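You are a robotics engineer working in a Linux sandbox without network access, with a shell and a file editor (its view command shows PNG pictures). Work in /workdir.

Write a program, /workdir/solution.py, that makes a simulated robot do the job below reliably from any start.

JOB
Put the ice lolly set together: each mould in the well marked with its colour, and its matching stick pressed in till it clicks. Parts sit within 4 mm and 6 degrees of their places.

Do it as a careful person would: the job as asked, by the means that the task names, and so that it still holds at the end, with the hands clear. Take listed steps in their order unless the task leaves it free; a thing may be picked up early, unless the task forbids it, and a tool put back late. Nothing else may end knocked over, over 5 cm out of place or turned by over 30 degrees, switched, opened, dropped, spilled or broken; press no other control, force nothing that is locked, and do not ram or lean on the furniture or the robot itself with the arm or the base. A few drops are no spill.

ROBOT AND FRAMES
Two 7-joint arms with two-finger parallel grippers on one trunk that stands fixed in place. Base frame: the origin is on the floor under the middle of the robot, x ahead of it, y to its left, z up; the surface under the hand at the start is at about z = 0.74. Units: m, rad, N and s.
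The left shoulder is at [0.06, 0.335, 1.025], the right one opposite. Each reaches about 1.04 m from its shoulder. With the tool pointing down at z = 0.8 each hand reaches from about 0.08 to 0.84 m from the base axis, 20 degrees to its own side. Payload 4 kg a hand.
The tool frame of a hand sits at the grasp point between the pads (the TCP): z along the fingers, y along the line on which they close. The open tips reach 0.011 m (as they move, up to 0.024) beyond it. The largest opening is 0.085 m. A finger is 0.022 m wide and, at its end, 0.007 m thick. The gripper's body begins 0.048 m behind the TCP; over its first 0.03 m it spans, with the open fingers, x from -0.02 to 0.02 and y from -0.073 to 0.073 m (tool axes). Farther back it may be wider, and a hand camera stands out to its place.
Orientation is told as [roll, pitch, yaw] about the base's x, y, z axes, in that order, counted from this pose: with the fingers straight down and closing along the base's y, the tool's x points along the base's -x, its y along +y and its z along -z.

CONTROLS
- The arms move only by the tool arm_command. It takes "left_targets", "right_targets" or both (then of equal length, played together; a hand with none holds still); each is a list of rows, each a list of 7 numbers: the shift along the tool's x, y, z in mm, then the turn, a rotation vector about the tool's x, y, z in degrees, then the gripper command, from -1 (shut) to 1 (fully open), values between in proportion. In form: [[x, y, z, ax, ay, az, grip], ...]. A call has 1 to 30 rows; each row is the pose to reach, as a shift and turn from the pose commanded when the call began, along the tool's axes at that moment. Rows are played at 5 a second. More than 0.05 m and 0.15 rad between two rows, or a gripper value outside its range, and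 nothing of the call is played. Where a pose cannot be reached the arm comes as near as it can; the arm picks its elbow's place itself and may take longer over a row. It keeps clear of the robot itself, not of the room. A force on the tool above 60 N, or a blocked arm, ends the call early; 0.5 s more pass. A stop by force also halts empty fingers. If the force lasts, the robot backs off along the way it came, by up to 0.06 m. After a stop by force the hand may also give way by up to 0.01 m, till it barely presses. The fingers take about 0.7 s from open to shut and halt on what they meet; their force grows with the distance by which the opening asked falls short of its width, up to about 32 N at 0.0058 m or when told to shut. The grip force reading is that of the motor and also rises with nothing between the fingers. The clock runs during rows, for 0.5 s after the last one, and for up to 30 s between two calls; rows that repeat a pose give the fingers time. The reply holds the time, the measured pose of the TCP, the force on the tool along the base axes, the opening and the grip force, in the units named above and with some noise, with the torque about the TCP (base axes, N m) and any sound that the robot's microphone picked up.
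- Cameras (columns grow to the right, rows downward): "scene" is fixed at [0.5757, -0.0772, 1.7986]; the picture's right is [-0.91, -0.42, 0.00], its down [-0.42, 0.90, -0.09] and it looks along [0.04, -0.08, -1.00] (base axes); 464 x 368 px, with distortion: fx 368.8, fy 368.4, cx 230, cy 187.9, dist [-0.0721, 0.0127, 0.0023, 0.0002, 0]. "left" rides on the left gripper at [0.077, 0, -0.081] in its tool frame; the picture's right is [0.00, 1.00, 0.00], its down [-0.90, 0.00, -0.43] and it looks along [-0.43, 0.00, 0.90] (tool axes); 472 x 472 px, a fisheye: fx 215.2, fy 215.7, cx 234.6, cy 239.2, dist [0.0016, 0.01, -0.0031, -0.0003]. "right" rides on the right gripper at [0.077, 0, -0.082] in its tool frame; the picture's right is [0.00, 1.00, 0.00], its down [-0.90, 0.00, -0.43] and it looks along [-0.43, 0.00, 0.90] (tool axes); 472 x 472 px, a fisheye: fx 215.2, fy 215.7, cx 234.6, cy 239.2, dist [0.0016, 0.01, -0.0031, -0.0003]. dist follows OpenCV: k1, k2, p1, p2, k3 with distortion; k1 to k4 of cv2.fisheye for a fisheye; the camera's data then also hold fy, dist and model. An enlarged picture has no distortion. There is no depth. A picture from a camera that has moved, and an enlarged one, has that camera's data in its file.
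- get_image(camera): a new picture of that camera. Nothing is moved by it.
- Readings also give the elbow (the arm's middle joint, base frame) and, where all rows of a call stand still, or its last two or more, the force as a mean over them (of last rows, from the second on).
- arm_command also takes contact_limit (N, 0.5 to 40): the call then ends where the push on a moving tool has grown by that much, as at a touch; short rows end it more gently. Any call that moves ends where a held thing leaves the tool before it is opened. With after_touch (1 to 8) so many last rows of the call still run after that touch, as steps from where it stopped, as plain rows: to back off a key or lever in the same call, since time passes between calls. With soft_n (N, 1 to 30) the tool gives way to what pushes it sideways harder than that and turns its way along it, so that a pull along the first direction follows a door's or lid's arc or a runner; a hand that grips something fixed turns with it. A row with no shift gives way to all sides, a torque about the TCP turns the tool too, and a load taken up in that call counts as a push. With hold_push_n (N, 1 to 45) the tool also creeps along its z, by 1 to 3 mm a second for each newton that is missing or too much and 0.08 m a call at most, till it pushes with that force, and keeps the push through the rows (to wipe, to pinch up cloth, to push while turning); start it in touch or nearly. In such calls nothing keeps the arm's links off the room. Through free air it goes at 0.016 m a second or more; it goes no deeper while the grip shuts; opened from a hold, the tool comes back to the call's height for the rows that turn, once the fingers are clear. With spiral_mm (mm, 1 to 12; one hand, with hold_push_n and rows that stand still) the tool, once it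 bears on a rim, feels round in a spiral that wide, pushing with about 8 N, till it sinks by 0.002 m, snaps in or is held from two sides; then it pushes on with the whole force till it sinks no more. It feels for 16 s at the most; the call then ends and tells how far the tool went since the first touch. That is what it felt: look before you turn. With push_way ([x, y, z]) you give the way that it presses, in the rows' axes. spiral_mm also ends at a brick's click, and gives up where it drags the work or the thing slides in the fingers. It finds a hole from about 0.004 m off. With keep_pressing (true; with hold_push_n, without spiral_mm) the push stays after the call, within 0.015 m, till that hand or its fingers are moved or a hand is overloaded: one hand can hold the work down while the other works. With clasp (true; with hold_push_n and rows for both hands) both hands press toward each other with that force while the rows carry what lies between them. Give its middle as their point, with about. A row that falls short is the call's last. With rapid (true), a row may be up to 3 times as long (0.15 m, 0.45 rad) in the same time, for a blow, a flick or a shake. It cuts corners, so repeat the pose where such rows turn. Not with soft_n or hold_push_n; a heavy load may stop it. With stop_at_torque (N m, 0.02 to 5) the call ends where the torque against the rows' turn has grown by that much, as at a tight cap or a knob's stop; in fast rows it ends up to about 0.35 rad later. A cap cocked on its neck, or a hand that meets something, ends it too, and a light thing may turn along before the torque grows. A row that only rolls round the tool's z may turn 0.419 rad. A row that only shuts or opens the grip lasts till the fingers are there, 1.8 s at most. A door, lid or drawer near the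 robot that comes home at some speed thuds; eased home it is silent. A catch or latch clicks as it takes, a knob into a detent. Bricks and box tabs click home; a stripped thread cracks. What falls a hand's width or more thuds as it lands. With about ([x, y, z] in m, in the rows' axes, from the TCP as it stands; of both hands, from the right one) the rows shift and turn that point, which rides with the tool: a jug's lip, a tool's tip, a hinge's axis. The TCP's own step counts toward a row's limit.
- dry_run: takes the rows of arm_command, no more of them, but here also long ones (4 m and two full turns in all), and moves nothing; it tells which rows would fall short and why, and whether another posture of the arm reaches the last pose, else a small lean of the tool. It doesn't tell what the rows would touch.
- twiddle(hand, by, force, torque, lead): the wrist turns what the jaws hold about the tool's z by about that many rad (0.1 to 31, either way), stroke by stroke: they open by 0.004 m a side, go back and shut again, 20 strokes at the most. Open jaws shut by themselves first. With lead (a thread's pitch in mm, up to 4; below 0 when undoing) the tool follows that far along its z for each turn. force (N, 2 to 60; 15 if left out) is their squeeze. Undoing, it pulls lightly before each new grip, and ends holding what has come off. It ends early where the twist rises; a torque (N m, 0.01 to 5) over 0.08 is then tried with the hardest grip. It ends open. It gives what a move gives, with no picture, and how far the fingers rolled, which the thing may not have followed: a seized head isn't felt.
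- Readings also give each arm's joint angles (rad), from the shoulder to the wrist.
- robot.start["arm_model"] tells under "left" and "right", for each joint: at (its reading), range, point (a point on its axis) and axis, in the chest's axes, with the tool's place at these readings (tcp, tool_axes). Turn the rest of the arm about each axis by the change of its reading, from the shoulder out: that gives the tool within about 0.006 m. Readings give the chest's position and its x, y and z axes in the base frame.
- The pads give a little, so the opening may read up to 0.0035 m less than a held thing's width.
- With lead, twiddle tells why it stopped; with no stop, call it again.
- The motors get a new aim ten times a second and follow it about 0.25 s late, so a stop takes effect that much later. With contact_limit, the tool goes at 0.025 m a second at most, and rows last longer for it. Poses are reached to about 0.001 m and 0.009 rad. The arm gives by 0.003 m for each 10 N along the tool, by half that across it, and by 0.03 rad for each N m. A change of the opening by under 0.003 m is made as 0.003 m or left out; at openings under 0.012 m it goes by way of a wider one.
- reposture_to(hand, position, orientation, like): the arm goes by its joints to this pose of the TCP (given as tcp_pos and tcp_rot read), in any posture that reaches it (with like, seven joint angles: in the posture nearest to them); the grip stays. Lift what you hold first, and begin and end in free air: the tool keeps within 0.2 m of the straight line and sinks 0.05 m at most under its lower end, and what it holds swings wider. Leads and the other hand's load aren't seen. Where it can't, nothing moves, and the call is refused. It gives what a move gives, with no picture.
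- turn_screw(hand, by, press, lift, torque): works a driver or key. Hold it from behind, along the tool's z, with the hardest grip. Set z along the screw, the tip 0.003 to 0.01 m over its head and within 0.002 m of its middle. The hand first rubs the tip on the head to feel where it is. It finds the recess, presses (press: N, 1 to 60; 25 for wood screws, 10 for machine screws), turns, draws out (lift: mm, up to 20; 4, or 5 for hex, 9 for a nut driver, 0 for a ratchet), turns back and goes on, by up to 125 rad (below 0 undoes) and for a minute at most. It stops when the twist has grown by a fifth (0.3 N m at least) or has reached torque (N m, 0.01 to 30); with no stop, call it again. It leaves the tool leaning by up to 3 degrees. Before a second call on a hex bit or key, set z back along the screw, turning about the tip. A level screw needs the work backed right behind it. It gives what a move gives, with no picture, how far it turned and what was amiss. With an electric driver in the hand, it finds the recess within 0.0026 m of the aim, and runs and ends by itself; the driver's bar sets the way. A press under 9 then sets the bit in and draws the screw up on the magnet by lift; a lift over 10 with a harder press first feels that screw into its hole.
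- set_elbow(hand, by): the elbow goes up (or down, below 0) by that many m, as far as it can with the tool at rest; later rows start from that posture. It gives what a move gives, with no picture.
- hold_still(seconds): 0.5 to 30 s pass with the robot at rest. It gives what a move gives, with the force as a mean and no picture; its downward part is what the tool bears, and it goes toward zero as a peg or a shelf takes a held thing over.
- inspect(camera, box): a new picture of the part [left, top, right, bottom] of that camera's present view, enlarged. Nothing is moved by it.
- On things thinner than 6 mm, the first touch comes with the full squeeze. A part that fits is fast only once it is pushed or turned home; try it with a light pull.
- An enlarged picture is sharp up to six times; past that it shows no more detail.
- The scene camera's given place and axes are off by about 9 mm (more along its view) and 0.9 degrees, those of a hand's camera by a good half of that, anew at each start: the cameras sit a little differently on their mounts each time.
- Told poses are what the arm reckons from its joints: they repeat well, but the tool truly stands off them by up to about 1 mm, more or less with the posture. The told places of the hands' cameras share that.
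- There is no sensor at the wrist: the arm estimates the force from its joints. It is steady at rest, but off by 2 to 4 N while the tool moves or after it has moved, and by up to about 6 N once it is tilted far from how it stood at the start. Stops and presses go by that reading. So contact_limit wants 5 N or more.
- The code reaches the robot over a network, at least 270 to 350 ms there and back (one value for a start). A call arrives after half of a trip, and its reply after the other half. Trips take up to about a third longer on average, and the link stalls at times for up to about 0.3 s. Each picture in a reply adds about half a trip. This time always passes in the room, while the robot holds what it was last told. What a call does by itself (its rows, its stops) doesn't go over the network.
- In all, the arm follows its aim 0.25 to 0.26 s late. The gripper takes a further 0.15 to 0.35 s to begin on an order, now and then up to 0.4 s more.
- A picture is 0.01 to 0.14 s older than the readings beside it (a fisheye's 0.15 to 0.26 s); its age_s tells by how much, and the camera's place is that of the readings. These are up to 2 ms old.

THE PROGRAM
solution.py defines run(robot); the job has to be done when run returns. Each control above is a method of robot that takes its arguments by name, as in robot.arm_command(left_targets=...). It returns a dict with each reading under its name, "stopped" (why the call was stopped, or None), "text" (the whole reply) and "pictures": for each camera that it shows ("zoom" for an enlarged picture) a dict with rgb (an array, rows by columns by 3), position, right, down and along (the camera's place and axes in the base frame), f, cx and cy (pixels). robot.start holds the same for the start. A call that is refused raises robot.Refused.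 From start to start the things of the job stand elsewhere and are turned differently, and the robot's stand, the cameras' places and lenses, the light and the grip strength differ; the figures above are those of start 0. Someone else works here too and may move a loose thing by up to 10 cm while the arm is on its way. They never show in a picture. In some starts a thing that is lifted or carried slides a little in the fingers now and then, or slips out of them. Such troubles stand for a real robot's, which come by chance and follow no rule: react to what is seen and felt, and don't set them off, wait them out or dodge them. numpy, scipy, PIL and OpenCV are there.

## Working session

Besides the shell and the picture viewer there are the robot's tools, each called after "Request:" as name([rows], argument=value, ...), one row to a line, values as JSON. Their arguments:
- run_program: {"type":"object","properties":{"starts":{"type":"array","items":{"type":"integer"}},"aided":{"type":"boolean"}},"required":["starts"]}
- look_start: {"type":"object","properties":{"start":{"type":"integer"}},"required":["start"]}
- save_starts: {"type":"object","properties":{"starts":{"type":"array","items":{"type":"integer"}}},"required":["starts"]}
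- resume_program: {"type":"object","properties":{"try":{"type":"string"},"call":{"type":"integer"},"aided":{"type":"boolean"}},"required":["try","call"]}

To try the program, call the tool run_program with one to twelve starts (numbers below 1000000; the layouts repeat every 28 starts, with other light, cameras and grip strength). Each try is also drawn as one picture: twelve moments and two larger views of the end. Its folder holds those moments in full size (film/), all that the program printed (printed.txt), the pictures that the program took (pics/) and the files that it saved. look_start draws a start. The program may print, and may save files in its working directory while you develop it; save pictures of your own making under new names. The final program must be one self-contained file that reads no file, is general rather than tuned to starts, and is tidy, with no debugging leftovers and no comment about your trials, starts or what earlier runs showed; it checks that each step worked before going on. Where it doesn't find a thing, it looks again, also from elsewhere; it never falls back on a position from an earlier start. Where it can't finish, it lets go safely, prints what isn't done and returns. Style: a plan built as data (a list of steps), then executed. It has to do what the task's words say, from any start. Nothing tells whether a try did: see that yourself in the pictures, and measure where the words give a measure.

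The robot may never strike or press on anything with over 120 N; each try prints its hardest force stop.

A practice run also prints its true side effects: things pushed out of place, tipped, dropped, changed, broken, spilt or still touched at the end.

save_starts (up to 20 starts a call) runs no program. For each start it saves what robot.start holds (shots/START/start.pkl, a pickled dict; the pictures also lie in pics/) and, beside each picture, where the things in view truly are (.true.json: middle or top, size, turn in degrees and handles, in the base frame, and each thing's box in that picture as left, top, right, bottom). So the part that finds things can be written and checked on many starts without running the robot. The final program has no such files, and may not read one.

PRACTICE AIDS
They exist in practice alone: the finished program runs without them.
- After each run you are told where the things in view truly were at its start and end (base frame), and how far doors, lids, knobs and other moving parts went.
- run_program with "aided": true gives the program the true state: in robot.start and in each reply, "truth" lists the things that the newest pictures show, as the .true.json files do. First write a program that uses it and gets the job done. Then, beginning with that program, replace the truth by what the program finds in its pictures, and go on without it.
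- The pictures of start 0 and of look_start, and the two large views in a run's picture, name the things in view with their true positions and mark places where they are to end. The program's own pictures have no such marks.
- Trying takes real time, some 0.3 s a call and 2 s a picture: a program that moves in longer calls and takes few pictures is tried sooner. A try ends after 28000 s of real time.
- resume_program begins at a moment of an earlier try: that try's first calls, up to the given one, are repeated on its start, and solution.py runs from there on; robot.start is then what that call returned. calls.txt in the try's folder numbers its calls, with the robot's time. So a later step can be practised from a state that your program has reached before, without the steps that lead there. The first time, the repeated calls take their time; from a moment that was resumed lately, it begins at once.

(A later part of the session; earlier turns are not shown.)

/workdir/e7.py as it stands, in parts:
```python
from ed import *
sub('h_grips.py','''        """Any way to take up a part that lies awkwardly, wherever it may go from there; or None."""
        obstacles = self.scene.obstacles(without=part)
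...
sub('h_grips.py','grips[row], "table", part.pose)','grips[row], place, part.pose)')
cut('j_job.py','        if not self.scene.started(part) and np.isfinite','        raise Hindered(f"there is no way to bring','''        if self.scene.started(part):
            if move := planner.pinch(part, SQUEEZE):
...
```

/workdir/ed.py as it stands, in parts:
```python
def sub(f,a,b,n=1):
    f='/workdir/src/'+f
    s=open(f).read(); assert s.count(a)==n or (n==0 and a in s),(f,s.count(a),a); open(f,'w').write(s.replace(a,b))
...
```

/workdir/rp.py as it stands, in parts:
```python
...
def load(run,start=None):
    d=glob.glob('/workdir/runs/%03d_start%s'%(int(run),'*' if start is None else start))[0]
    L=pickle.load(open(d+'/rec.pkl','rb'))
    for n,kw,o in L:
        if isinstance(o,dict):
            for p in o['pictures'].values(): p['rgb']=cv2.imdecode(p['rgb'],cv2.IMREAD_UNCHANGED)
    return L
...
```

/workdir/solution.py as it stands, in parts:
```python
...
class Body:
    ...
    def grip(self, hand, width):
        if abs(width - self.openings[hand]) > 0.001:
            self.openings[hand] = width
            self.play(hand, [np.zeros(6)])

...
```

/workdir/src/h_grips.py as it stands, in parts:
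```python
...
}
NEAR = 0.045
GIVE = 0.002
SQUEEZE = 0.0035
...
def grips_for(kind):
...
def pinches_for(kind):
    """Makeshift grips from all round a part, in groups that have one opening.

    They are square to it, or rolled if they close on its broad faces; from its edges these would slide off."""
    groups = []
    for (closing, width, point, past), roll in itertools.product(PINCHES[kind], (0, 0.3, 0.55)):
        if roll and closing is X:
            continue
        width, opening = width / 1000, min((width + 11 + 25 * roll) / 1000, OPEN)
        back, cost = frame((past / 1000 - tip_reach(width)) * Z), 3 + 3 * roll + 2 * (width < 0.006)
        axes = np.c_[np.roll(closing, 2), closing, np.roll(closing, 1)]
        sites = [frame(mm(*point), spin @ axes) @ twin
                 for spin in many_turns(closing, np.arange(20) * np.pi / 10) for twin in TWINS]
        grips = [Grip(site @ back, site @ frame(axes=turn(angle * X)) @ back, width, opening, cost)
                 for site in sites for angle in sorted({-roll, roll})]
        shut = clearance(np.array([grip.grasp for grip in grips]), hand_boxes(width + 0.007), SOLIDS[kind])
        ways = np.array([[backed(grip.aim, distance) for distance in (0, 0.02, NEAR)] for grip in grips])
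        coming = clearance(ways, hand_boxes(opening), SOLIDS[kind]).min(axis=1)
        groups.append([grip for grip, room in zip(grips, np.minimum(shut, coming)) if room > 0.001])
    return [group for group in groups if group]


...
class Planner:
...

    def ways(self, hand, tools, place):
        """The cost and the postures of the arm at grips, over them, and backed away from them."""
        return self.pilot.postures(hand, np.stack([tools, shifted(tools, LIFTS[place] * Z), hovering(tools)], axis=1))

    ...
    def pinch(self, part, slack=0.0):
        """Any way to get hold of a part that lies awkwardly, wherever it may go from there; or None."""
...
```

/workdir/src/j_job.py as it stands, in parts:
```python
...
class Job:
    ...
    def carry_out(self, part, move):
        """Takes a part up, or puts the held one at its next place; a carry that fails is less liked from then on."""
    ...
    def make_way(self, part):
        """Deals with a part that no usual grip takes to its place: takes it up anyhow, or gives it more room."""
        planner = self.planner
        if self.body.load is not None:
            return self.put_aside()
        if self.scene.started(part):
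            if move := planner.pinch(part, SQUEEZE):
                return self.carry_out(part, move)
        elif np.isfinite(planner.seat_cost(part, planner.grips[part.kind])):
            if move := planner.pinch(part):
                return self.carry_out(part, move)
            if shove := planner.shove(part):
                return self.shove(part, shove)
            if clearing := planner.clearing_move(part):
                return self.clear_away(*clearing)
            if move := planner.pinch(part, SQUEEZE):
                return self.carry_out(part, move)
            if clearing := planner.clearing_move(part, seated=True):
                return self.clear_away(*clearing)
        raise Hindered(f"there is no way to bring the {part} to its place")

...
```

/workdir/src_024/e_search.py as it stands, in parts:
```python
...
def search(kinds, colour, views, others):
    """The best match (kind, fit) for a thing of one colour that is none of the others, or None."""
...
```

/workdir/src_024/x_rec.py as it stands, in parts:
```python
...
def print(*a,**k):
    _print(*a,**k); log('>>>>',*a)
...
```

```bash
cd /workdir && cat src/g_pilot.py src/b_kin.py src/c_shapes.py
```

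```text
# ---------------------------------------------------------------- moving about

SWIVELS = np.linspace(-1.4, 1.4, 15)
SIDE = {"left": 1, "right": -1}
SIGHT = turn(-0.25 * Y) @ Z
OTHER_ARM = {hand: [box((-10, -265 * side, 950), (150, -445 * side, 1500)),
                    box((230, -530 * side, 1050), (420, -710 * side, 1450))] for hand, side in SIDE.items()}


def leaning(position, yaw, lean):
    """A tool pose that points down and by lean ahead, turned by yaw."""
    return frame(position, turn(yaw * Z) @ turn(-lean * Y) @ TOOL_DOWN)


def link_points(joints):
    """Points along the upper arm and the forearm, from the joints' points."""
    shoulder, elbow, wrist = (joints[..., None, i, :] for i in (1, 3, 5))
    shares = np.linspace(0, 1, 5)[:, None]
    return np.concatenate([shoulder + shares[2:] * (elbow - shoulder), elbow + shares[1:] * (wrist - elbow)], axis=-2)


def filled_in(postures, step):
    """The postures passed as the joints turn evenly from each of some postures to the next."""
    pairs = zip(postures, postures[1:])
    return np.concatenate([np.linspace(a, b, int(np.abs(b - a).max() / step) + 2) for a, b in pairs])


def legs(*postures):
    return list(zip(postures, postures[1:]))


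class Pilot:
    """Finds postures and ways for an arm, and takes it along them; the other arm waits aside."""

    def __init__(self, body, scene):
        self.body, self.scene = body, scene
        self.parked = set()

    def postures(self, hand, paths):
        """For tool paths (n by m poses): the cost of the best way to hold the arm, and its m postures."""
        arm, count = self.body.arms[hand], paths.shape[:2]
        q = arm.solve(paths.reshape(-1, 4, 4), SWIVELS).reshape(*count, len(SWIVELS), 7)
        slack = np.minimum(q - arm.low, arm.high - q)
        bend, wrist = q[..., 3].min(axis=1), np.abs(q[..., 5]).min(axis=1)
        slack = np.delete(slack, 3, axis=-1).min(axis=(1, 3))
        folded = arm.high[3] - q[..., 3].max(axis=1)
        jerk = np.abs(q - q[:, :1]).max(axis=(1, 3))
        cost = (0.4 * np.abs(SWIVELS - 0.4 * SIDE[hand]) + 6 * np.maximum(0, 0.45 - slack)
                + 4 * np.maximum(0, 0.7 - bend) + 4 * np.maximum(0, 0.3 - folded)
                + 3 * np.maximum(0, 0.5 - wrist) + np.maximum(0, jerk - 0.5)
                + 0.1 * np.abs(q[:, 0] - self.body.posture(hand)).max(axis=-1))
        cost[(slack < 0.12) | (bend < 0.22) | (folded < 0.04) | (wrist < 0.15) | (jerk > 1.3)] = np.inf
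        usable = np.isfinite(cost)
        if usable.any():
            links = link_points(arm.forward(q.swapaxes(1, 2)[usable].reshape(-1, 7))[1])
            room = box_distance(links, [TABLE_TOP, *ROOM, ANYTHING, *OTHER_ARM[hand]]).reshape(usable.sum(), -1)
            cost[usable] += np.where(room.min(axis=1) < 0.055, np.inf, 0)
        best = cost.argmin(axis=1)
        return cost.min(axis=1), q[np.arange(count[0]), :, best]

    def raised(self, hand, posture, height):
        """A posture with the tool higher by about that much, drawn in where the arm is at its length."""
        arm = self.body.arms[hand]
        for _ in range(int(np.ceil(height / 0.04))):
            tool = arm.forward(posture)[0][0]
            inward = unit(arm.shoulder - tool[:3, 3]) * (1, 1, 0)
            steps = [shifted(tool, 0.04 * Z + pull * inward) for pull in (0, 0.01, 0.02, -0.02)]
            higher, arrived = arm.refine([posture] * len(steps), np.array(steps), 10)
            usable = arrived & (arm.slack(higher) > 0.05) & (higher[:, 3] > 0.2)
            if not usable.any():
                break
            posture = higher[np.argmax(usable)]
        return posture

    def is_free(self, hand, leg, obstacles):
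        """Whether the arm can pass through some postures with everything kept well clear."""
        tools, joints, _ = self.body.arms[hand].forward(filled_in(leg, 0.04))
        return (clearance(tools, self.body.boxes(hand), obstacles).min() > 0.022
                and box_distance(link_points(joints), obstacles + OTHER_ARM[hand]).min() > 0.045)

    def glide(self, hand, leg):
        """Leads the tool along the way it has as the arm passes through some postures, and ends in the last."""
        body, arm, posture = self.body, self.body.arms[hand], leg[-1]
        tools = arm.forward(filled_in(leg, 0.01))[0]
        steps = [max(np.array(gap(a, b)) / (0.035, 0.095)) for a, b in zip(tools, tools[1:])]
        progress = np.r_[0, np.cumsum(steps)]
        marks = np.linspace(0, progress[-1], int(1.1 * progress[-1]) + 2)[1:]
        kept = body.follow(hand, tools[np.minimum(np.searchsorted(progress, marks), len(tools) - 1)])
        off = np.abs(posture - body.posture(hand)).max()
        if not kept or off > 0.9: log('glide', hand, kept, len(marks), np.round(posture - body.posture(hand), 2))  #DEV
        if not kept:
            self.swing(hand, posture)
        elif off > 0.45:
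            for stop in np.linspace(body.posture(hand), posture, int(off / 0.5) + 2)[1:]:
                body.swing(hand, arm.refine(stop, tools[-1])[0][0])

    def swing(self, hand, posture, splits=3):
        """Has the robot turn the joints to a posture, in halves where it finds the way too wide."""
        start = self.body.posture(hand)
        if self.body.swing(hand, posture):
            return
        if splits == 0:
            raise Setback(f"the {hand} arm found no way")
        self.swing(hand, (start + posture) / 2, splits - 1)
        self.swing(hand, posture, splits - 1)

    def arch(self, hand, start, end):
        """Postures between two others, each raised where the tool would sink on the way."""
        stops = np.linspace(start, end, 6)[1:-1]
        heights = self.body.arms[hand].forward(stops)[0][:, 2, 3]
        return [self.raised(hand, stop, 1.04 - height) for stop, height in zip(stops, heights)]

    def straight(self, hand, start, end):
        """Postures from one to another that keep the tool on a straight line; None where the arm has none."""
        arm = self.body.arms[hand]
        stops = np.linspace(start, end, 9)
        tools = arm.forward(stops)[0]
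        tools[:, :3, 3] = np.linspace(tools[0, :3, 3], tools[-1, :3, 3], len(stops))
        leg, arrived = arm.refine(stops, tools, 12)
        usable = arrived & (arm.slack(leg) > 0.05) & (leg[:, 3] > 0.2) & (np.abs(leg[:, 5]) > 0.15)
        return leg if usable[1:-1].all() and np.abs(leg - stops).max() < 0.9 else None

    def routes(self, hand, start, end):
        """Lists of legs that lead from over one posture to over another, the plainest first.

        A part is carried straight and low, so that it stays on the table if it falls."""
        lifts = (0, 0.04, 0.08, 0.12, 0.2)
        starts, ends = ({lift: self.raised(hand, q, lift) for lift in lifts} for q in (start, end))
        pairs = [(starts[rise], ends[fall]) for rise, fall in sorted(itertools.product(lifts, repeat=2), key=sum)]
        for first, last in pairs if self.body.holds(hand) else ():
            leg = self.straight(hand, first, last)
            if leg is not None:
                yield [leg]
        middle = self.postures(hand, leaning((0.5, 0.2 * SIDE[hand], 1.08), 0, 0.3)[None, None])[1][0, 0]
        for detour, (first, last) in itertools.product(([], [middle]), pairs):
            yield legs(first, *detour, last)
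        for first, last in ((starts[lift], ends[lift]) for lift in (0.12, 0.2)):
            yield legs(first, *self.arch(hand, first, last), last)
            yield legs(first, *self.arch(hand, first, middle), middle, *self.arch(hand, middle, last), last)

    def travel(self, hand, goal, posture=None):
        """Takes the tool to a pose: straight up as far as needed, over, and straight down."""
        body, arm = self.body, self.body.arms[hand]
        if posture is None:
            cost, postures = self.postures(hand, goal[None, None])
            if not np.isfinite(cost[0]):
                raise Setback(f"a pose is out of the {hand} arm's reach")
            posture = postures[0, 0]
        start, end = body.posture(hand), arm.refine(posture, goal)[0][0]
        known = self.scene.obstacles()
        worlds = [known + [ANYTHING]]
        if self.scene.sure:
            worlds = [known + [ANYTHING_LOW if body.holds(hand) else ANYTHING], known]
        way = next((way for obstacles in worlds for way in self.routes(hand, start, end)
                    if all(self.is_free(hand, leg, obstacles) for leg in way)), None)
        if way is None:
            raise Setback(f"there is no free way for the {hand} arm")
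        if len(way) > 1 or body.holds(hand): log('travel', len(way), len(way[0]), arm.forward(np.array([start, way[0][0], way[-1][-1], end]))[0][:, 2, 3])  #DEV
        self.parked.discard(hand)
        if not np.allclose(way[0][0], start):
            body.go(hand, arm.forward(way[0][0])[0][0])
        for leg in way:
            self.glide(hand, leg)
        body.go(hand, goal)

    def park(self, hand):
        if hand not in self.parked:
            self.travel(hand, leaning((0.33, 0.62 * SIDE[hand], 1.08), 0.3 * SIDE[hand], 0.1))
            self.parked.add(hand)

    def make_room_for(self, hand):
        self.park(HANDS[1 - HANDS.index(hand)])

    def viewpoints(self, hand, target, count):
        """Tool poses from which a hand's camera sees a point, as unlike each other as the arm can make them."""
        eye = self.body.cameras[hand][:3, 3]
        grid = np.array(list(itertools.product(np.arange(-np.pi, np.pi, np.pi / 8), (-0.2, 0.05, 0.35, 0.6),
                                               (0.22, 0.27, 0.33, 0.42))))
        poses = np.array([leaning(target, yaw, lean) @ frame(-eye - distance * SIGHT) for yaw, lean, distance in grid])
        cost = self.postures(hand, poses[:, None])[0] + 6 * grid[:, 2]
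        cost[clearance(poses, self.body.boxes(hand), [ANYTHING, *self.scene.obstacles()]) < 0.025] = np.inf
        sights, sides = poses[:, :3, :3] @ SIGHT, poses[:, :3, 1]
        novelty, chosen = 2 - 2 * np.linalg.norm(sights + Z, axis=1), []
        while len(chosen) < count and np.isfinite(cost).any():
            best = np.argmin(cost - novelty)
            cost[best] = np.inf
            apart = 4 * np.linalg.norm(sights - sights[best], axis=1) + np.linalg.norm(sides - sides[best], axis=1)
            novelty = np.minimum(novelty, apart) if chosen else np.minimum(apart, 3)
            chosen.append(best)
        return list(poses[chosen])


# ---------------------------------------------------------------- arm kinematics

class Arm:
    """Forward and inverse kinematics of one arm, for many postures at once."""

    def __init__(self, model, chest):
        points = np.array(model["point"], float) + chest
        axes = unit(np.array(model["axis"], float))
        tool = frame(np.array(model["tcp"]) + chest, np.array(model["tool_axes"], float).T)
        for i, angle in enumerate(model["at"]):
            back = turn(-angle * axes[i])
            points[i + 1:] = (points[i + 1:] - points[i]) @ back.T + points[i]
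            axes[i + 1:] = axes[i + 1:] @ back.T
            tool = frame(points[i] - back @ points[i], back) @ tool
        tool[:3, :3] = turn(turn_vector(tool[:3, :3]))
        self.points, self.axes, self.tool = points, axes, tool
        self.low, self.high = np.array(model["range"], float).T
        self.signs = np.sign(axes.sum(axis=1))
        self.shoulder = points[1]
        self.upper = np.linalg.norm(points[3] - points[1])
        self.fore = np.linalg.norm(points[5] - points[3])
        self.hand = np.linalg.norm(tool[:3, 3] - points[5])

    def forward(self, q):
        """Tool poses, joint points and joint axes for postures q (n by 7)."""
        q = np.atleast_2d(q)
        spin, shift = np.tile(np.eye(3), (len(q), 1, 1)), np.zeros((len(q), 3))
        points, axes = np.empty((len(q), 7, 3)), np.empty((len(q), 7, 3))
        for i in range(7):
            points[:, i] = spin @ self.points[i] + shift
            axes[:, i] = spin @ self.axes[i]
            spin = spin @ many_turns(self.axes[i], q[:, i])
            shift = points[:, i] - spin @ self.points[i]
        tools = np.tile(np.eye(4), (len(q), 1, 1))
        tools[:, :3, :3] = spin @ self.tool[:3, :3]
        tools[:, :3, 3] = spin @ self.tool[:3, 3] + shift
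        return tools, points, axes

    def refine(self, q, goals, rounds=6):
        """Damped Newton steps from postures q to tool poses; also tells which arrived."""
        q = np.array(np.atleast_2d(q), float)
        goals = np.broadcast_to(goals, (len(q), 4, 4))
        for round_ in range(rounds + 1):
            tools, points, axes = self.forward(q)
            error = np.c_[goals[:, :3, 3] - tools[:, :3, 3],
                          turn_vector(goals[:, :3, :3] @ tools[:, :3, :3].transpose(0, 2, 1))]
            if round_ == rounds or np.abs(error).max() < 1e-4:
                return q, np.abs(error).max(axis=1) < 1e-3
            jacobian = np.concatenate([np.cross(axes, tools[:, None, :3, 3] - points), axes], axis=2)
            square = jacobian.transpose(0, 2, 1) @ jacobian + 1e-5 * np.eye(6)
            step = (jacobian @ np.linalg.solve(square, error[..., None]))[..., 0]
            q += step / np.maximum(1, np.abs(step).max(axis=1, keepdims=True) / 0.4)

    def solve(self, goals, swivels):
        """Near postures (goals by swivels by 7) for an ideal arm; swivel 0 has the elbow on top."""
        reach = goals[:, :3, 3] - self.hand * goals[:, :3, 2] - self.shoulder
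        span = np.linalg.norm(reach, axis=1)
        ahead = reach / span[:, None]
        side = unit(np.cross(Z, ahead))
        up = np.cross(ahead, side)
        bend = np.arccos(np.clip((span ** 2 - self.upper ** 2 - self.fore ** 2)
                                 / (2 * self.upper * self.fore), -1, 1))
        lift = np.arctan2(self.fore * np.sin(bend), self.upper + self.fore * np.cos(bend))[:, None, None]
        out = np.cos(swivels)[:, None] * up[:, None] + np.sin(swivels)[:, None] * side[:, None]
        along = np.cos(lift) * ahead[:, None] + np.sin(lift) * out
        hinge = np.cross(out, ahead[:, None])
        upper = np.stack([np.cross(hinge, along), hinge, along], axis=-1)
        fore = upper @ many_turns(Y, bend)[:, None]
        wrist = fore.transpose(0, 1, 3, 2) @ (goals[:, :3, :3] @ self.tool[:3, :3].T)[:, None]

        def three_angles(m):
            return [np.arctan2(m[..., 1, 2], m[..., 0, 2]), np.arccos(np.clip(m[..., 2, 2], -1, 1)),
                    np.arctan2(m[..., 2, 1], -m[..., 2, 0])]

        bends = np.broadcast_to(bend[:, None], upper.shape[:2])
        return np.stack(three_angles(upper) + [bends] + three_angles(wrist), axis=-1) * self.signs

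    def slack(self, q):
        """How far each posture is from the nearest joint end."""
        return np.minimum(q - self.low, self.high - q).min(axis=-1)


# ---------------------------------------------------------------- shapes

def mm(*values):
    return np.array(values, float) / 1000


def box(low, high):
    """A box from two corners in mm, as (pose, half size)."""
    low, high = mm(*low), mm(*high)
    return frame((low + high) / 2), np.abs(high - low) / 2


def moved(pose, boxes):
    return [(pose @ place, half) for place, half in boxes]


def loft(*sections):
    """Corners of a convex body through rounded rectangles (z, half x, half y, radius), in mm."""
    arc = np.linspace(0, np.pi / 2, 3)
    corners = []
    for z, a, b, r in sections:
        quarter = np.c_[a - r + r * np.cos(arc), b - r + r * np.sin(arc), np.full(3, z)]
        corners += [quarter * (i, j, 1) for i in (-1, 1) for j in (-1, 1)]
    return np.unique(np.concatenate(corners), axis=0) / 1000


def tongue(root, end, root_half, end_half, radius, half_thickness):
    """Corners of a flat plate along z with a rounded end, in mm."""
    way, arc = np.sign(end - root), np.linspace(0, np.pi / 2, 5)
    corners = []
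    for inset, y in ((0, half_thickness - 0.7), (0.7, half_thickness)):
        x = np.r_[root_half - inset, end_half - radius + (radius - inset) * np.cos(arc)]
        z = np.r_[root, end - way * radius + way * (radius - inset) * np.sin(arc)]
        corners += [np.c_[i * x, np.full(6, j * y), z] for i in (-1, 1) for j in (-1, 1)]
    return np.concatenate(corners) / 1000


# A mould's frame lies in its rim and a stick's under its cap, so they coincide once it is pressed in.
# The frames of the stand, a holder and the leaflet lie on the table.
PIECES = {
    "mould": [loft((0, 24.2, 12.3, 4), (-0.8, 24.95, 13, 4.5), (-83.2, 20.5, 8.85, 4.5), (-84, 19.8, 8.2, 4))],
    "stick": [loft((0, 28, 16, 1), (0.8, 28.8, 16.8, 1.8), (2.65, 28.8, 16.8, 1.8), (3.45, 28, 16, 1)),
              tongue(3.45, 41.4, 10.7, 13.8, 7.7, 5.65), tongue(-6, -62.1, 5.9, 5.9, 4.9, 2),
              loft((0, 22.9, 11.5, 1), (-6, 19.7, 8.4, 1))],
    "holder": [loft((4, 30, 90, 0), (64, 30, 90, 0))],
}
SHEET = frame(axes=turn(np.radians(62) * X))
SOLIDS = {
    "mould": [box((-25, -13, -40), (25, 13, 0)), box((-23, -11, -85), (23, 11, -40))],
    "stick": [box((-29, -17, 0), (29, 17, 3.5)), box((-14, -6, 3.5), (14, 6, 42)),
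              box((-6, -2, -62), (6, 2, -6)), box((-22, -10, -6), (22, 10, 0))],
    "holder": [box((-34, -94, 0), (34, 94, 4)), box((-30, -90, 4), (30, 90, 64))],
    "stand": [box((-118, -68, 0), (118, 68, 40))],
    "leaflet": moved(SHEET, [box((-230, -10, -120), (230, 320, 15))]),
}
WELLS = np.array([mm(x, y, 40) for y in (36, -30) for x in (-75, 0, 75)])
LABELS = WELLS - mm(0, 25, 0)
LABEL = np.array([mm(-20, -6, 0), mm(20, -6, 0), mm(20, 6, 0), mm(-20, 6, 0)])
SEAT_HEIGHT = 0.049
GRIPPED = 0.042
PATCHES = carry(SHEET, [mm(x, y, 0) for y in (82, 44) for x in (88, 132, 176)])
TWINS = (np.eye(4), frame(axes=turn(np.pi * Z)))

# How a part can lie on the table, the steadiest ways first.
RESTS = {
    "mould": [frame(mm(0, 0, 85)), frame(mm(0, 40, 13), turn(np.radians(-87.2) * X)),
              frame(mm(40, 0, 25), turn(np.radians(87) * Y)), frame(axes=turn(np.pi * X))],
    "stick": [frame(mm(0, 0, 17.3), turn(np.radians(106.1) * X)), frame(mm(0, 0, 27.3), turn(np.radians(114.6) * Y)),
              frame(mm(0, 0, 16.5), turn(np.radians(76.5) * X)), frame(mm(0, 0, 26.6), turn(np.radians(68.8) * Y))],
}

TABLE_TOP = box((190, -1000, 640), (1250, 700, 740))
ROOM = [box((-100, -460, 600), (180, 460, 750)), box((-130, -60, 750), (-10, 60, 1900)),
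        box((0, 275, 750), (120, 395, 950)), box((0, -395, 750), (120, -275, 950)),
        box((950, -1000, 740), (1250, 700, 1600))]
# Room for whatever may stand on the table, and for whatever may lie there.
ANYTHING = box((220, -900, 740), (950, 600, 875))
ANYTHING_LOW = box((220, -900, 740), (950, 600, 810))


def tip_reach(width):
    """How far the fingertips stand beyond the TCP at an opening."""
    return np.sqrt(0.0571 ** 2 - (width / 2 - 0.0049) ** 2) - 0.0325


def finger_boxes(width, closed=None):
    """The fingers at an opening, or all that they sweep on their way to the closed one."""
    closed = width if closed is None else closed
    outer, inner, tip = 500 * width, 500 * closed, 1000 * tip_reach(closed)
    return [box((x, side * near, tip - high), (-x, side * (outer + far), tip - low))
            for side in (1, -1)
            for x, near, far, high, low in ((11, inner, 7.5, 38, 0), (11, inner + 7, 16, 42, 10),
                                            (20, inner + 4, 31, 64, 36))]


def hand_boxes(width, closed=None):
    links = max(68, 500 * width + 34)
    return finger_boxes(width, closed) + [
        box((-23, -links, -92), (23, links, -32)), box((-43, -48, -165), (43, 48, -83)),
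        box((55, -19, -125), (101, 19, -70)), box((30, -52, -183), (81, 52, -132)),
        box((-67, -25, -145), (-38, 25, -95)), box((-48, -48, -310), (48, 48, -165))]


def stacked(boxes):
    return np.array([pose for pose, _ in boxes]), np.array([half for _, half in boxes])


def box_distance(points, boxes):
    """Distances from points (any shape by 3) to each of the boxes."""
    poses, halves = stacked(boxes)
    offsets = np.einsum("bi,bij->bj", poses[:, :3, 3], poses[:, :3, :3])
    local = (points @ np.hstack(poses[:, :3, :3])).reshape(*points.shape[:-1], -1, 3) - offsets
    return np.linalg.norm(np.maximum(np.abs(local) - halves, 0), axis=-1)


def clearance(poses, boxes, obstacles, enough=0.03):
    """For each pose, the least gap between the boxes carried there and the obstacles, up to enough."""
    places, halves = stacked(boxes)
    fixed, sizes = stacked(obstacles)
    moving = np.reshape(poses, (-1, 1, 4, 4)) @ places
    near = box_distance(moving[..., :3, 3], obstacles) < np.linalg.norm(halves, axis=1)[:, None] + enough
    i, j, k = np.nonzero(near)
    one, other = moving[i, j, :3, :3], fixed[k, :3, :3]
    rows, other_rows = one.transpose(0, 2, 1), other.transpose(0, 2, 1)
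    crossed = np.cross(rows[:, :, None], other_rows[:, None] + 1e-6).reshape(-1, 9, 3)
    axes = unit(np.concatenate([rows, other_rows, crossed], axis=1))
    apart = (np.abs(axes @ (moving[i, j, :3, 3:] - fixed[k, :3, 3:]))
             - np.abs(axes @ one) @ halves[j, :, None] - np.abs(axes @ other) @ sizes[k, :, None])
    gaps = np.full(len(moving), float(enough))
    np.minimum.at(gaps, i, apart.max(axis=(1, 2)))
    return gaps.reshape(np.shape(poses)[:-2])
```

```bash
cd /workdir && cat v/mc2_out.txt; python3 - <<'E'
import pickle,collections
new=pickle.load(open('/workdir/v/mc2.pkl','rb')); old=pickle.load(open('/workdir/v/mc2_old.pkl','rb'))
for k in ('PINCH','PUSH','DRAG','SQUEEZE','\\('):
    import re
    print(k,sum(bool(re.search(k,r[4])) for r in old.values()),sum(bool(re.search(k,r[4])) for r in new.values()))
print([r[4] for r in old.values() if not r[1]])
E
```

```text
('mould', 'free') 1 ok 0 failed
('mould', 'near') 218 ok 0 failed
('mould', 'side') 23 ok 0 failed
('mould', 'up') 61 ok 0 failed
('stick', 'free') 33 ok 0 failed
('stick', 'near') 356 ok 4 failed
('stick', 'side') 59 ok 1 failed
('stick', 'up') 133 ok 1 failed
175 L7 k10 stick near xyz [0.78 0.26 0.77] up [-0.   0.8 -0.6] near 0 holder: NONE 1s
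295 L15 k7 stick near xyz [ 0.87 -0.05  0.76] up [-0.   0.9 -0.5] near 0 leaflet: NONE 0s
347 L11 k10 stick side xyz [ 0.98 -0.89  0.77] up [ 0.9 -0.  -0.4] near 433 holder: NONE 1s
445 L25 k7 stick near xyz [ 0.6  -0.15  0.78] up [ 0.5 -0.1  0.8] near 0 stand: (red stick) (yellow mould!) (orange mould!) NONE 12s
696 L24 k8 stick near xyz [0.84 0.01 0.76] up [ 0.  -1.  -0.3] near 0 leaflet: NONE 1s
1104 L12 k11 stick up xyz [ 0.64 -0.24  0.82] up [-0.6 -0.6 -0.5] near 0 mould: NONE 1s

real	16m16.151s
user	31m37.219s
sys	0m28.703s
PINCH 98 146
PUSH 51 4
DRAG 0 25
SQUEEZE 20 15
\( 33 8
['58 L2 k3 mould near xyz [ 0.79 -0.07  0.75] up [0. 1. 0.] near 16 stand: (orange mould) NONE 2s', '295 L15 k7 stick near xyz [ 0.87 -0.05  0.76] up [-0.   0.9 -0.5] near 0 leaflet: NONE 1s', '319 L11 k5 mould near xyz [ 0.71 -0.03  0.75] up [0. 1. 0.] near 9 stand: NONE 0s', '347 L11 k10 stick side xyz [ 0.98 -0.89  0.77] up [ 0.9 -0.  -0.4] near 433 holder: NONE 1s', '1012 L4 k4 mould near xyz [ 0.77 -0.06  0.75] up [-0.  1.  0.] near 7 stand: NONE 0s', '1104 L12 k11 stick up xyz [ 0.64 -0.24  0.82] up [-0.6 -0.6 -0.5] near 0 mould: NONE 1s']
```

```bash
cd /workdir && python3 - <<'E'
from ed import *
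sub('j_job.py','''            if move := planner.pinch(part):
                return self.carry_out(part, move)
            if shove''','''            if planner.vain_pinches() < 2 and (move := planner.pinch(part)):
                return self.carry_out(part, move)
            if shove''')
sub('h_grips.py','''    def ways(self, hand, tools, place):''','''    def vain_pinches(self):
        return sum(blame for move, blame in self.failed if move.grip.cost >= MAKESHIFT)

    def ways(self, hand, tools, place):''')
sub('h_grips.py','''NEAR = 0.045
''','''MAKESHIFT = 3
NEAR = 0.045
''')
sub('h_grips.py',"* Z), 3 + 3 * roll + 2 * (width < 0.006)","* Z), MAKESHIFT + 3 * roll + 2 * (width < 0.006)")
E
./build.sh && grep -n "log(\|last_cost\|DEV\|traceback\|pickle\|open(" solution.py; awk 'length>120{print FILENAME": "FNR": "length}' solution.py; python3 - <<'E'
import ast,re,collections
s=open('/workdir/solution.py').read(); t=ast.parse(s)
names=collections.Counter(re.findall(r'[A-Za-z_]\w*',s))
for n in ast.walk(t):
    if isinstance(n,(ast.FunctionDef,ast.ClassDef)) and names[n.name]<2: print('unused',n.name)
for n in t.body:
    if isinstance(n,ast.Assign):
        for x in ast.walk(n.targets[0]):
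            if isinstance(x,ast.Name) and names[x.id]<2: print('unused',x.id)
    if isinstance(n,(ast.Import,ast.ImportFrom)):
        for a in n.names:
            if names[a.asname or a.name]<2: print('unused import',a.name)
import sys; sys.path.insert(0,'/workdir'); import solution as S
print(max(g.cost for k in S.RESTS for g in S.grips_for(k)))
E
python3 - <<'E'
import os,random
done={int(d.split('start')[1]) for d in os.listdir('/workdir/runs') if 'start' in d}
random.seed(27)
for L in ([3,22,23,24,25,17,0,8,13,21,6,14],):
    out=[]
    for l in L:
        while (s:=28*random.randrange(2000,35000)+l) in done: pass
        out.append(s)
    print(out)
E
```

```text
2193 solution.py
unused run
unused __str__
3.4780972450961722
[936575, 564698, 580771, 416412, 191713, 175969, 522816, 667164, 520085, 739305, 795318, 392434]
```

```bash
cd /workdir && cat src/d_view.py src/e_fit.py src/e_search.py | head -400
```

```text
# ---------------------------------------------------------------- pictures

HUES = {"red": (-15, 13), "orange": (13, 30.5), "wood": (30.5, 42), "yellow": (42, 62),
        "green": (95, 155), "blue": (200, 235), "purple": (255, 300)}
PAINT = {name: i + 1 for i, name in enumerate(HUES)}
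GREY, UNSURE = 0, len(HUES) + 1


def grey_balance(rgb, guess=None):
    """Channel gains that make the table top grey."""
    pixels = cv2.blur(rgb.astype(np.float32), (5, 5))[::4, ::4].reshape(-1, 3)
    pixels = pixels[(pixels.min(axis=1) > 55) & (pixels.max(axis=1) < 235)]
    tint = np.ones(3) if guess is None else guess
    shares = pixels / pixels.mean(axis=1, keepdims=True)
    for width in (0.2, 0.1, 0.04) if guess is None else (0.04,):
        near = shares[np.abs(shares - tint).max(axis=1) < width]
        if len(near) > 300:
            tint = np.median(near, axis=0)
    return tint


def camera_pose(picture):
    axes = np.array([picture["right"], picture["down"], picture["along"]], float).T
    return frame(picture["position"], turn(turn_vector(axes)))


class View:
    """One picture with its camera, and each pixel sorted by colour."""

    def __init__(self, picture, camera, tint, mount=np.eye(4)):
        self.camera = camera
        self.told = camera_pose(picture)
        self.pose = self.told @ mount
        self.focus = np.array([picture["f"], picture.get("fy", picture["f"])])
        self.middle = np.array([picture["cx"], picture["cy"]])
        self.model, self.dist = picture.get("model"), picture.get("dist")
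        self.blinds = []
        self.rgb = picture["rgb"].astype(np.float32) / grey_balance(picture["rgb"], tint).astype(np.float32)
        hue, saturation, value = cv2.split(cv2.cvtColor(cv2.GaussianBlur(self.rgb, (0, 0), 0.8), cv2.COLOR_RGB2HSV))
        hue = (hue + 40) % 360 - 40
        self.value = value
        self.paint = np.where((saturation < 0.17) & (value > 50), GREY, UNSURE).astype(np.uint8)
        self.tone = np.zeros_like(self.paint)
        for name, (low, high) in HUES.items():
            self.tone[(saturation * value > 6) & (hue >= low) & (hue < high)] = PAINT[name]
        coloured = (self.tone > 0) & (saturation > np.where(hue < 70, 0.39, 0.27)) & (saturation * value > 9)
        self.paint[coloured] = self.tone[coloured]
        self.saturation = saturation

    def project(self, points, pose=None):
        pose = self.pose if pose is None else pose
        local = (points - pose[:3, 3]) @ pose[:3, :3]
        if self.model == "fisheye":
            radius = np.maximum(np.hypot(local[..., 0], local[..., 1]), 1e-9)
            angle = np.arctan2(radius, local[..., 2])
            bent = angle * np.polyval([*self.dist[::-1], 1], np.minimum(angle, 1.3) ** 2)
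            return local[..., :2] * (bent / radius)[..., None] * self.focus + self.middle
        flat = local[..., :2] / np.maximum(local[..., 2:], 1e-4)
        if self.dist is not None:
            k1, k2, p1, p2, k3 = self.dist
            x, y = flat[..., 0], flat[..., 1]
            r2 = np.minimum(x * x + y * y, 1.6)
            gain = 1 + r2 * (k1 + r2 * (k2 + r2 * k3))
            flat = np.stack([x * gain + 2 * p1 * x * y + p2 * (r2 + 2 * x * x),
                             y * gain + 2 * p2 * x * y + p1 * (r2 + 2 * y * y)], axis=-1)
        return flat * self.focus + self.middle

    def rays(self, pixels):
        flat = (np.asarray(pixels, float).reshape(-1, 2) - self.middle) / self.focus
        if self.model == "fisheye":
            bent = np.linalg.norm(flat, axis=1, keepdims=True)
            angle = bent
            for _ in range(4):
                angle = bent / np.polyval([*self.dist[::-1], 1], np.minimum(angle, 1.3) ** 2)
            local = np.c_[unit(flat) * np.sin(angle), np.cos(angle)]
        else:
            if self.dist is not None:
                flat = cv2.undistortPoints(flat[:, None], np.eye(3), np.array(self.dist, float))[:, 0]
            local = unit(np.c_[flat, np.ones(len(flat))])
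        return local @ self.pose[:3, :3].T

    def at_height(self, pixels, height):
        rays = self.rays(pixels)
        return self.pose[:3, 3] + rays * (height - self.pose[2, 3]) / np.minimum(rays[:, 2:], -1e-3)

    def inside(self, pixels, border=1):
        size = np.array(self.paint.shape[::-1])
        fits = np.all((pixels >= border) & (pixels <= size - 1 - border), axis=-1)
        if self.model == "fisheye":
            fits &= np.linalg.norm(pixels - self.middle, axis=-1) < size[0] / 2 - 4 - border
        return fits

    def index(self, pixels):
        spots = np.clip(np.rint(pixels), 0, np.array(self.paint.shape[::-1]) - 1).astype(int)
        return spots[..., 1], spots[..., 0]

    def paint_at(self, pixels):
        return np.where(self.inside(pixels), self.paint[self.index(pixels)], UNSURE)

    def strength(self, colour, pixels):
        index = self.index(pixels)
        return np.where(self.tone[index] == PAINT[colour], self.saturation[index], 0)

    def scale_at(self, point):
        """Pixels to a metre at a point."""
        return self.focus[0] / np.linalg.norm(point - self.pose[:3, 3])

    def covered_by(self, pieces):
        """The pixels that some convex pieces cover, with a little rim."""
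        mask = np.zeros_like(self.paint)
        for piece in pieces:
            corners = cv2.convexHull(np.rint(np.clip(self.project(piece), -2000, 2000)).astype(np.int32))
            cv2.fillConvexPoly(mask, corners, 1)
            cv2.polylines(mask, [corners], True, 1, int(3 + 0.002 * self.scale_at(piece[0])))
        return mask > 0

    def blobs(self, colour, least=12, without=()):
        """The pixel lists of the patches of one colour, but for what some convex pieces account for."""
        mask = cv2.medianBlur(((self.paint == PAINT[colour]) & ~self.covered_by(without)).astype(np.uint8), 3)
        count, index, stats, _ = cv2.connectedComponentsWithStats(mask)
        return [np.argwhere(index == i)[:, ::-1].astype(float) for i in range(1, count) if stats[i, 4] >= least]


def hidden(eye, points, boxes, margin=0.0):
    """Which points lie behind or inside one of the boxes (pose, half size), seen from the eye."""
    if not boxes:
        return np.zeros(len(points), bool)
    poses, halves = stacked(boxes)
    halves = halves[:, None] + margin
    start = (eye - poses[:, None, :3, 3]) @ poses[:, :3, :3]
    way = (points - eye) @ poses[:, :3, :3]
    way[np.abs(way) < 1e-9] = 1e-9
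    one, other = (-halves - start) / way, (halves - start) / way
    enter, leave = np.minimum(one, other).max(axis=2), np.maximum(one, other).min(axis=2)
    return ((enter < leave) & (enter < 1) & (enter > 0)).any(axis=0)


def outline(pieces, eye, spacing, twins=()):
    """Points on the silhouette of convex pieces, and the outward direction at each.

    Twins are other pieces of the same colour, against which no edge shows."""
    ahead = unit(np.mean([piece.mean(axis=0) for piece in pieces], axis=0) - eye)
    across = unit(np.cross(ahead, X if abs(ahead[0]) < 0.8 else Y))
    axes = np.array([across, np.cross(ahead, across), ahead])

    def flatten(points):
        local = (points - eye) @ axes.T
        return local[:, :2] / np.maximum(local[:, 2:], 1e-3)

    rims = []
    for piece in [*pieces, *twins]:
        rims.append(piece[cv2.convexHull(flatten(piece).astype(np.float32), returnPoints=False)[:, 0]])
    points, outward, owner = [], [], []
    for i, rim in enumerate(rims[:len(pieces)]):
        sides = np.roll(rim, -1, axis=0) - rim
        normals = np.cross(sides, unit(rim - eye))
        lengths = np.linalg.norm(normals, axis=1)
        ends = np.cumsum(lengths)
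        marks = np.arange(spacing / 2, ends[-1], spacing)
        side = np.searchsorted(ends, marks)
        points.append(rim[side] + sides[side] * (1 - (ends[side] - marks) / lengths[side])[:, None])
        outward.append(unit(normals[side]))
        owner.append(np.full(len(side), i))
    points, outward, owner = np.concatenate(points), np.concatenate(outward), np.concatenate(owner)
    free = np.ones(len(points), bool)
    probes = flatten(points + 0.0012 * outward)
    for i, rim in enumerate(rims):
        corners = flatten(rim)
        sides, offsets = np.roll(corners, -1, axis=0) - corners, probes[:, None] - corners
        covered = (sides[:, 0] * offsets[..., 1] - sides[:, 1] * offsets[..., 0] > 0).all(axis=1)
        free &= ~covered | (owner == i)
    return points[free], outward[free]


def find_edges(view, colour, points, outward, reach):
    """Where the colour really ends near each outline point: which were found, image normals, pixels."""
    pixels = view.project(points)
    normals = unit(view.project(points + 1e-4 * outward) - pixels)
    steps = np.arange(-np.ceil(reach) - 3, np.ceil(reach) + 4)
    own = view.strength(colour, pixels[:, None] + steps[:, None] * normals[:, None])
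    before, after = (own[:, :-5] + own[:, 1:-4]) / 2, (own[:, 4:-1] + own[:, 5:]) / 2
    half = (before + after) / 2
    ends = (before > 0.16) & (after < 0.45 * before) & (own[:, 2:-3] >= half) & (own[:, 3:-2] < half)
    places = steps[2:-3] + 0.5
    rough = pixels + places[np.argmin(np.where(ends, np.abs(places), 1e9), axis=1)][:, None] * normals
    fine = np.arange(-3.5, 3.01, 0.5)
    spots = (rough[:, None] + fine[:, None] * normals[:, None]).astype(np.float32)
    profile = cv2.remap(view.rgb, spots[..., 0], spots[..., 1], cv2.INTER_LINEAR)
    profile -= 0.85 * profile.mean(axis=2, keepdims=True)
    inner, outer = profile[:, :2].mean(axis=1), profile[:, -2:].mean(axis=1)
    contrast = np.maximum(np.sum((inner - outer) ** 2, axis=1), 1e-6)
    share = np.einsum("nsc,nc->ns", profile - outer[:, None], inner - outer) / contrast[:, None]
    edge = fine[0] - 0.25 + 0.5 * np.clip(2 * share - 0.5, 0, 1).sum(axis=1)
    found = ends.any(axis=1) & (contrast > 100) & view.inside(rough, 4)
    return found, normals, rough + edge[:, None] * normals


SWELL = 0.0003
STRETCH = 0.008


@dataclass
class Fit:
    """A pose and the length of its outline in sight, with the shares of that on edges and on bare ground."""
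    pose: np.ndarray
    seen: float
    agree: float
    bare: float

    def holds(self, agree=0.6, seen=0.06):
        return self.agree >= agree and self.seen >= seen

    def fails(self):
        return self.seen > 0.1 and (self.agree < 0.35 or self.bare > 0.12 and self.agree < 0.75)


def fit_pose(shapes, views, guess, spread, reach, others=(), axes=np.eye(3), screens=None):
    """Draws the pose of shapes (colour: convex pieces) to the edges in the views.

    Spread tells how far it may shift along and turn about the axes. Other things may be in the way,
    and for each colour some further boxes, the screens.
    The whole outline may look a little swollen or shrunk, which is the seventh unknown."""
    pose, swell, basis = guess.copy(), 0.0, block_diag(axes, axes, 1)
    prior = basis @ np.diag(1 / np.r_[spread, SWELL] ** 2) @ basis.T
    blinds = [solid for thing in others for solid in thing.boxes()]
    twins = {colour: [piece for thing in others if thing.colour == colour for piece in thing.pieces()]
             for colour in shapes}
    for width in [reach, reach, 0.6 * reach, 0.35 * reach, min(0.002, reach), 0.0012, 0.0012]:
        normal, pull, seen, good, bare = np.zeros((7, 7)), np.zeros(7), 1e-9, 0.0, 0.0
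        for view, (colour, pieces) in itertools.product(views, shapes.items()):
            eye, scale = view.pose[:3, 3], view.scale_at(pose[:3, 3])
            spacing, pixels = max(0.002, 2 / scale), max(width * scale, 2.0)
            points, outward = outline([carry(pose, piece) for piece in pieces], eye, spacing, twins[colour])
            covers = [*view.blinds, *blinds, *(screens[colour] if screens else ())]
            clear = view.inside(view.project(points), 5) & ~hidden(eye, points, covers)
            points, outward = points[clear], outward[clear]
            if len(points) == 0:
                continue
            found, normals, edges = find_edges(view, colour, points, outward, pixels)
            here = view.project(points)
            miss = np.sum(normals * (here - edges), axis=1) + swell * scale
            slope = np.stack([np.sum(normals * (view.project(points + 1e-5 * a) - here), axis=1)
                              for a in (X, Y, Z)], axis=1) / 1e-5
            jacobian = np.c_[slope, np.cross(points - pose[:3, 3], slope), np.full(len(points), scale)]
            weight = found / (1 + (miss / (0.4 * pixels)) ** 2) / (0.8 + 0.0003 * scale) ** 2 * spacing / STRETCH
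            normal += jacobian.T @ (jacobian * weight[:, None])
            pull += jacobian.T @ (weight * miss)
            matched = found & (np.abs(miss) < max(1.2, 0.001 * scale))
            within = view.paint_at(here - 2 * normals)
            seen += spacing * np.sum(matched | np.isin(within, (GREY, UNSURE, PAINT[colour])))
            good += spacing * np.sum(matched)
            bare += spacing * np.sum(~matched & (within == GREY))
        away = np.r_[pose[:3, 3] - guess[:3, 3], turn_vector(pose[:3, :3] @ guess[:3, :3].T), swell]
        step = -np.linalg.solve(normal + prior + 1e-3 * np.diag(np.diag(normal)), pull + prior @ away)
        pose, swell = frame(pose[:3, 3] + step[:3], turn(step[3:6]) @ pose[:3, :3]), swell + step[6]
    return Fit(pose, seen, good / seen, bare / seen)


# ---------------------------------------------------------------- finding parts and holders

COMPASS = np.array([[np.cos(angle), np.sin(angle)] for angle in np.arange(16) * np.pi / 8])
PATCH_AREAS = {"mould": (2e-4, 7e-3), "stick": (2e-4, 7e-3), "holder": (3e-3, 3e-2)}
LOOSE = (0.02, 0.02, 0.02, 0.4, 0.4, 0.4)
LYING = (0.015, 0.015, 0.0015, 0.04, 0.04, 0.25)
LEANING = (0.01, 0.01, 0.004, 0.15, 0.15, 0.08)
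FLAT = (0.02, 0.02, 0.001, 0.002, 0.002, 0.2)
SEATED = (0.0025, 0.0025, 0.0008, 0.008, 0.008, 0.03)


def aspects(kind):
    """What may show of a thing, as its corners and the ways it may then be turned, the usual ones closely spaced.

    Of a stick that stands in a mould, only the cap and the handle show."""
    yaws = many_turns(Z, np.arange(36) * np.pi / 18)
    if kind == "holder":
        return [(PIECES[kind][0], yaws[:18])]
    steps = np.arange(160) + 0.5
    tilts = many_turns(Z, 2.39996 * steps) @ many_turns(X, np.arccos(1 - steps / 80))
    any_way = (tilts[:, None] @ many_turns(Z, np.arange(8) * np.pi / 8)).reshape(-1, 3, 3)
    whole = np.concatenate(PIECES[kind]), np.concatenate([*(yaws @ rest[:3, :3] for rest in RESTS[kind]), any_way])
    return [whole, (np.concatenate(PIECES[kind][:2]), yaws[:18])] if kind == "stick" else [whole]


def twin_gap(a, b):
    """Distance and angle between two poses of a thing that looks the same after half a turn."""
    return min((gap(a, b @ twin) for twin in TWINS), key=lambda both: both[1])


def over_table(point):
    return 0.2 < point[0] < 1.0 and -0.98 < point[1] < 0.68 and TABLE - 0.008 < point[2] < TABLE + 0.17


def patches(views, kind, colour, others):
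    """The colour patches (view, pixels, sight line) that may be such a thing and are none of the others."""
    known = [piece for thing in others if thing.colour == colour for piece in thing.pieces()]
    printed = [solid for thing in others if thing.kind == "leaflet" for solid in thing.boxes()]
    labels = [label for thing in others if thing.kind == "stand" for label in carry(thing.pose, LABELS)]
    least, most = PATCH_AREAS[kind]
    result = []
    for view in views:
        for blob in view.blobs(colour, without=known):
            middle = (blob.min(axis=0) + blob.max(axis=0)) / 2
            point = view.at_height(middle, TABLE + 0.04)[0]
            if (over_table(point) and least < len(blob) / view.scale_at(point) ** 2 < most
                    and not hidden(view.pose[:3, 3], point[None], printed)[0]
                    and all(np.linalg.norm(point - label) > 0.008 for label in labels)):
                result.append((view, blob, view.rays(middle)[0]))
    return result


def meetings(found):
    """Points where the sight lines of patches from several views meet, each with its patches, best first."""
    eyes, rays = np.array([view.pose[:3, 3] for view, _, _ in found]), np.array([ray for _, _, ray in found])
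    across = np.eye(3) - rays[:, :, None] * rays[:, None]
    result = []
    for pair in map(list, itertools.combinations(range(len(found)), 2)):
        if abs(rays[pair[0]] @ rays[pair[1]]) > 0.99 or np.linalg.norm(eyes[pair[0]] - eyes[pair[1]]) < 0.03:
            continue
        point = np.linalg.solve(across[pair].sum(axis=0), np.einsum("nij,nj->i", across[pair], eyes[pair]))
        misses = np.linalg.norm(np.einsum("nij,nj->ni", across, point - eyes), axis=1)
        if over_table(point) and misses[pair].max() < 0.016:
            members = np.flatnonzero(misses < 0.022)
            result.append((np.sum(0.03 - misses[members]), point, [found[i] for i in members]))
    distinct = []
    for _, point, members in sorted(result, key=lambda entry: -entry[0]):
        if all(np.linalg.norm(point - other) > 0.035 for other, _ in distinct):
            distinct.append((point, sorted(members, key=lambda patch: -len(patch[1]))[:4]))
    return distinct


def likely_poses(corners, turns, point, members, count=4):
    """The poses near a point at which some corners match the patches' extents best, each with its mean miss."""
    middle = (corners.min(axis=0) + corners.max(axis=0)) / 2
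    placed = (corners[ConvexHull(corners).vertices] - middle) @ turns.transpose(0, 2, 1) + point
    slopes, misses = [], []
    for view, blob, _ in members:
        scale = view.scale_at(point)
        slopes.append(COMPASS @ (view.project(point + 1e-3 * np.eye(3)) - view.project(point)).T / 1e-3 / scale)
        misses.append(((blob @ COMPASS.T).max(axis=0) - (view.project(placed) @ COMPASS.T).max(axis=1)) / scale)
    slopes, misses = np.vstack(slopes), np.hstack(misses)
    weights = np.ones_like(misses)
    for _ in range(4):
        normal = np.einsum("hm,mi,mj->hij", weights, slopes, slopes) + 1e-3 * np.eye(3)
        shifts = np.linalg.solve(normal, ((weights * misses) @ slopes)[..., None])[..., 0]
        left = np.abs(misses - shifts @ slopes.T)
        weights = 1 / (1 + (left / 0.003) ** 2)
    sunk = np.maximum(0, TABLE - 0.004 - placed[..., 2].min(axis=1) - shifts[:, 2])
    costs = np.minimum(left, 0.008).mean(axis=1) + 0.2 * sunk
    chosen = []
    for i in np.argsort(costs)[:80]:
        pose = frame(point + shifts[i] - turns[i] @ middle, turns[i])
        if len(chosen) < count and all(twin_gap(pose, other)[1] > 0.4 for _, other in chosen):
            chosen.append((costs[i], pose))
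    return chosen


def search(kinds, colour, views, others):
    """The best match (kind, fit) for a thing of one colour that is none of the others, or None."""
    found = patches(views, kinds[0], colour, others)
    best = None
    for point, members in meetings(found)[:6] if found else ():
        guesses = [(cost, kind, pose) for kind in kinds for aspect in aspects(kind)
                   for cost, pose in likely_poses(*aspect, point, members)]
        for cost, kind, pose in sorted(guesses, key=lambda guess: guess[0]):
            if cost > 0.006:
                break
            if kind == "holder":
                pose[2, 3] = TABLE
            fit = fit_pose({colour: PIECES[kind]}, [view for view, _, _ in members], pose,
                           FLAT if kind == "holder" else LOOSE, 0.008, others)
            above = min(carry(fit.pose, piece)[:, 2].min() for piece in PIECES[kind]) > TABLE - 0.005
            needed = best[1].agree if best else 0.45 if kind == "holder" else 0.62
            if above and fit.holds(needed, 0.2) and not fit.fails():
                best = kind, fit
                if fit.agree > 0.9:
                    return best
    return best
```

```bash
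cd /workdir && cp solution.py final_027.py && rm -rf src_027 && cp -r src src_027
```

```text
(no output)
```

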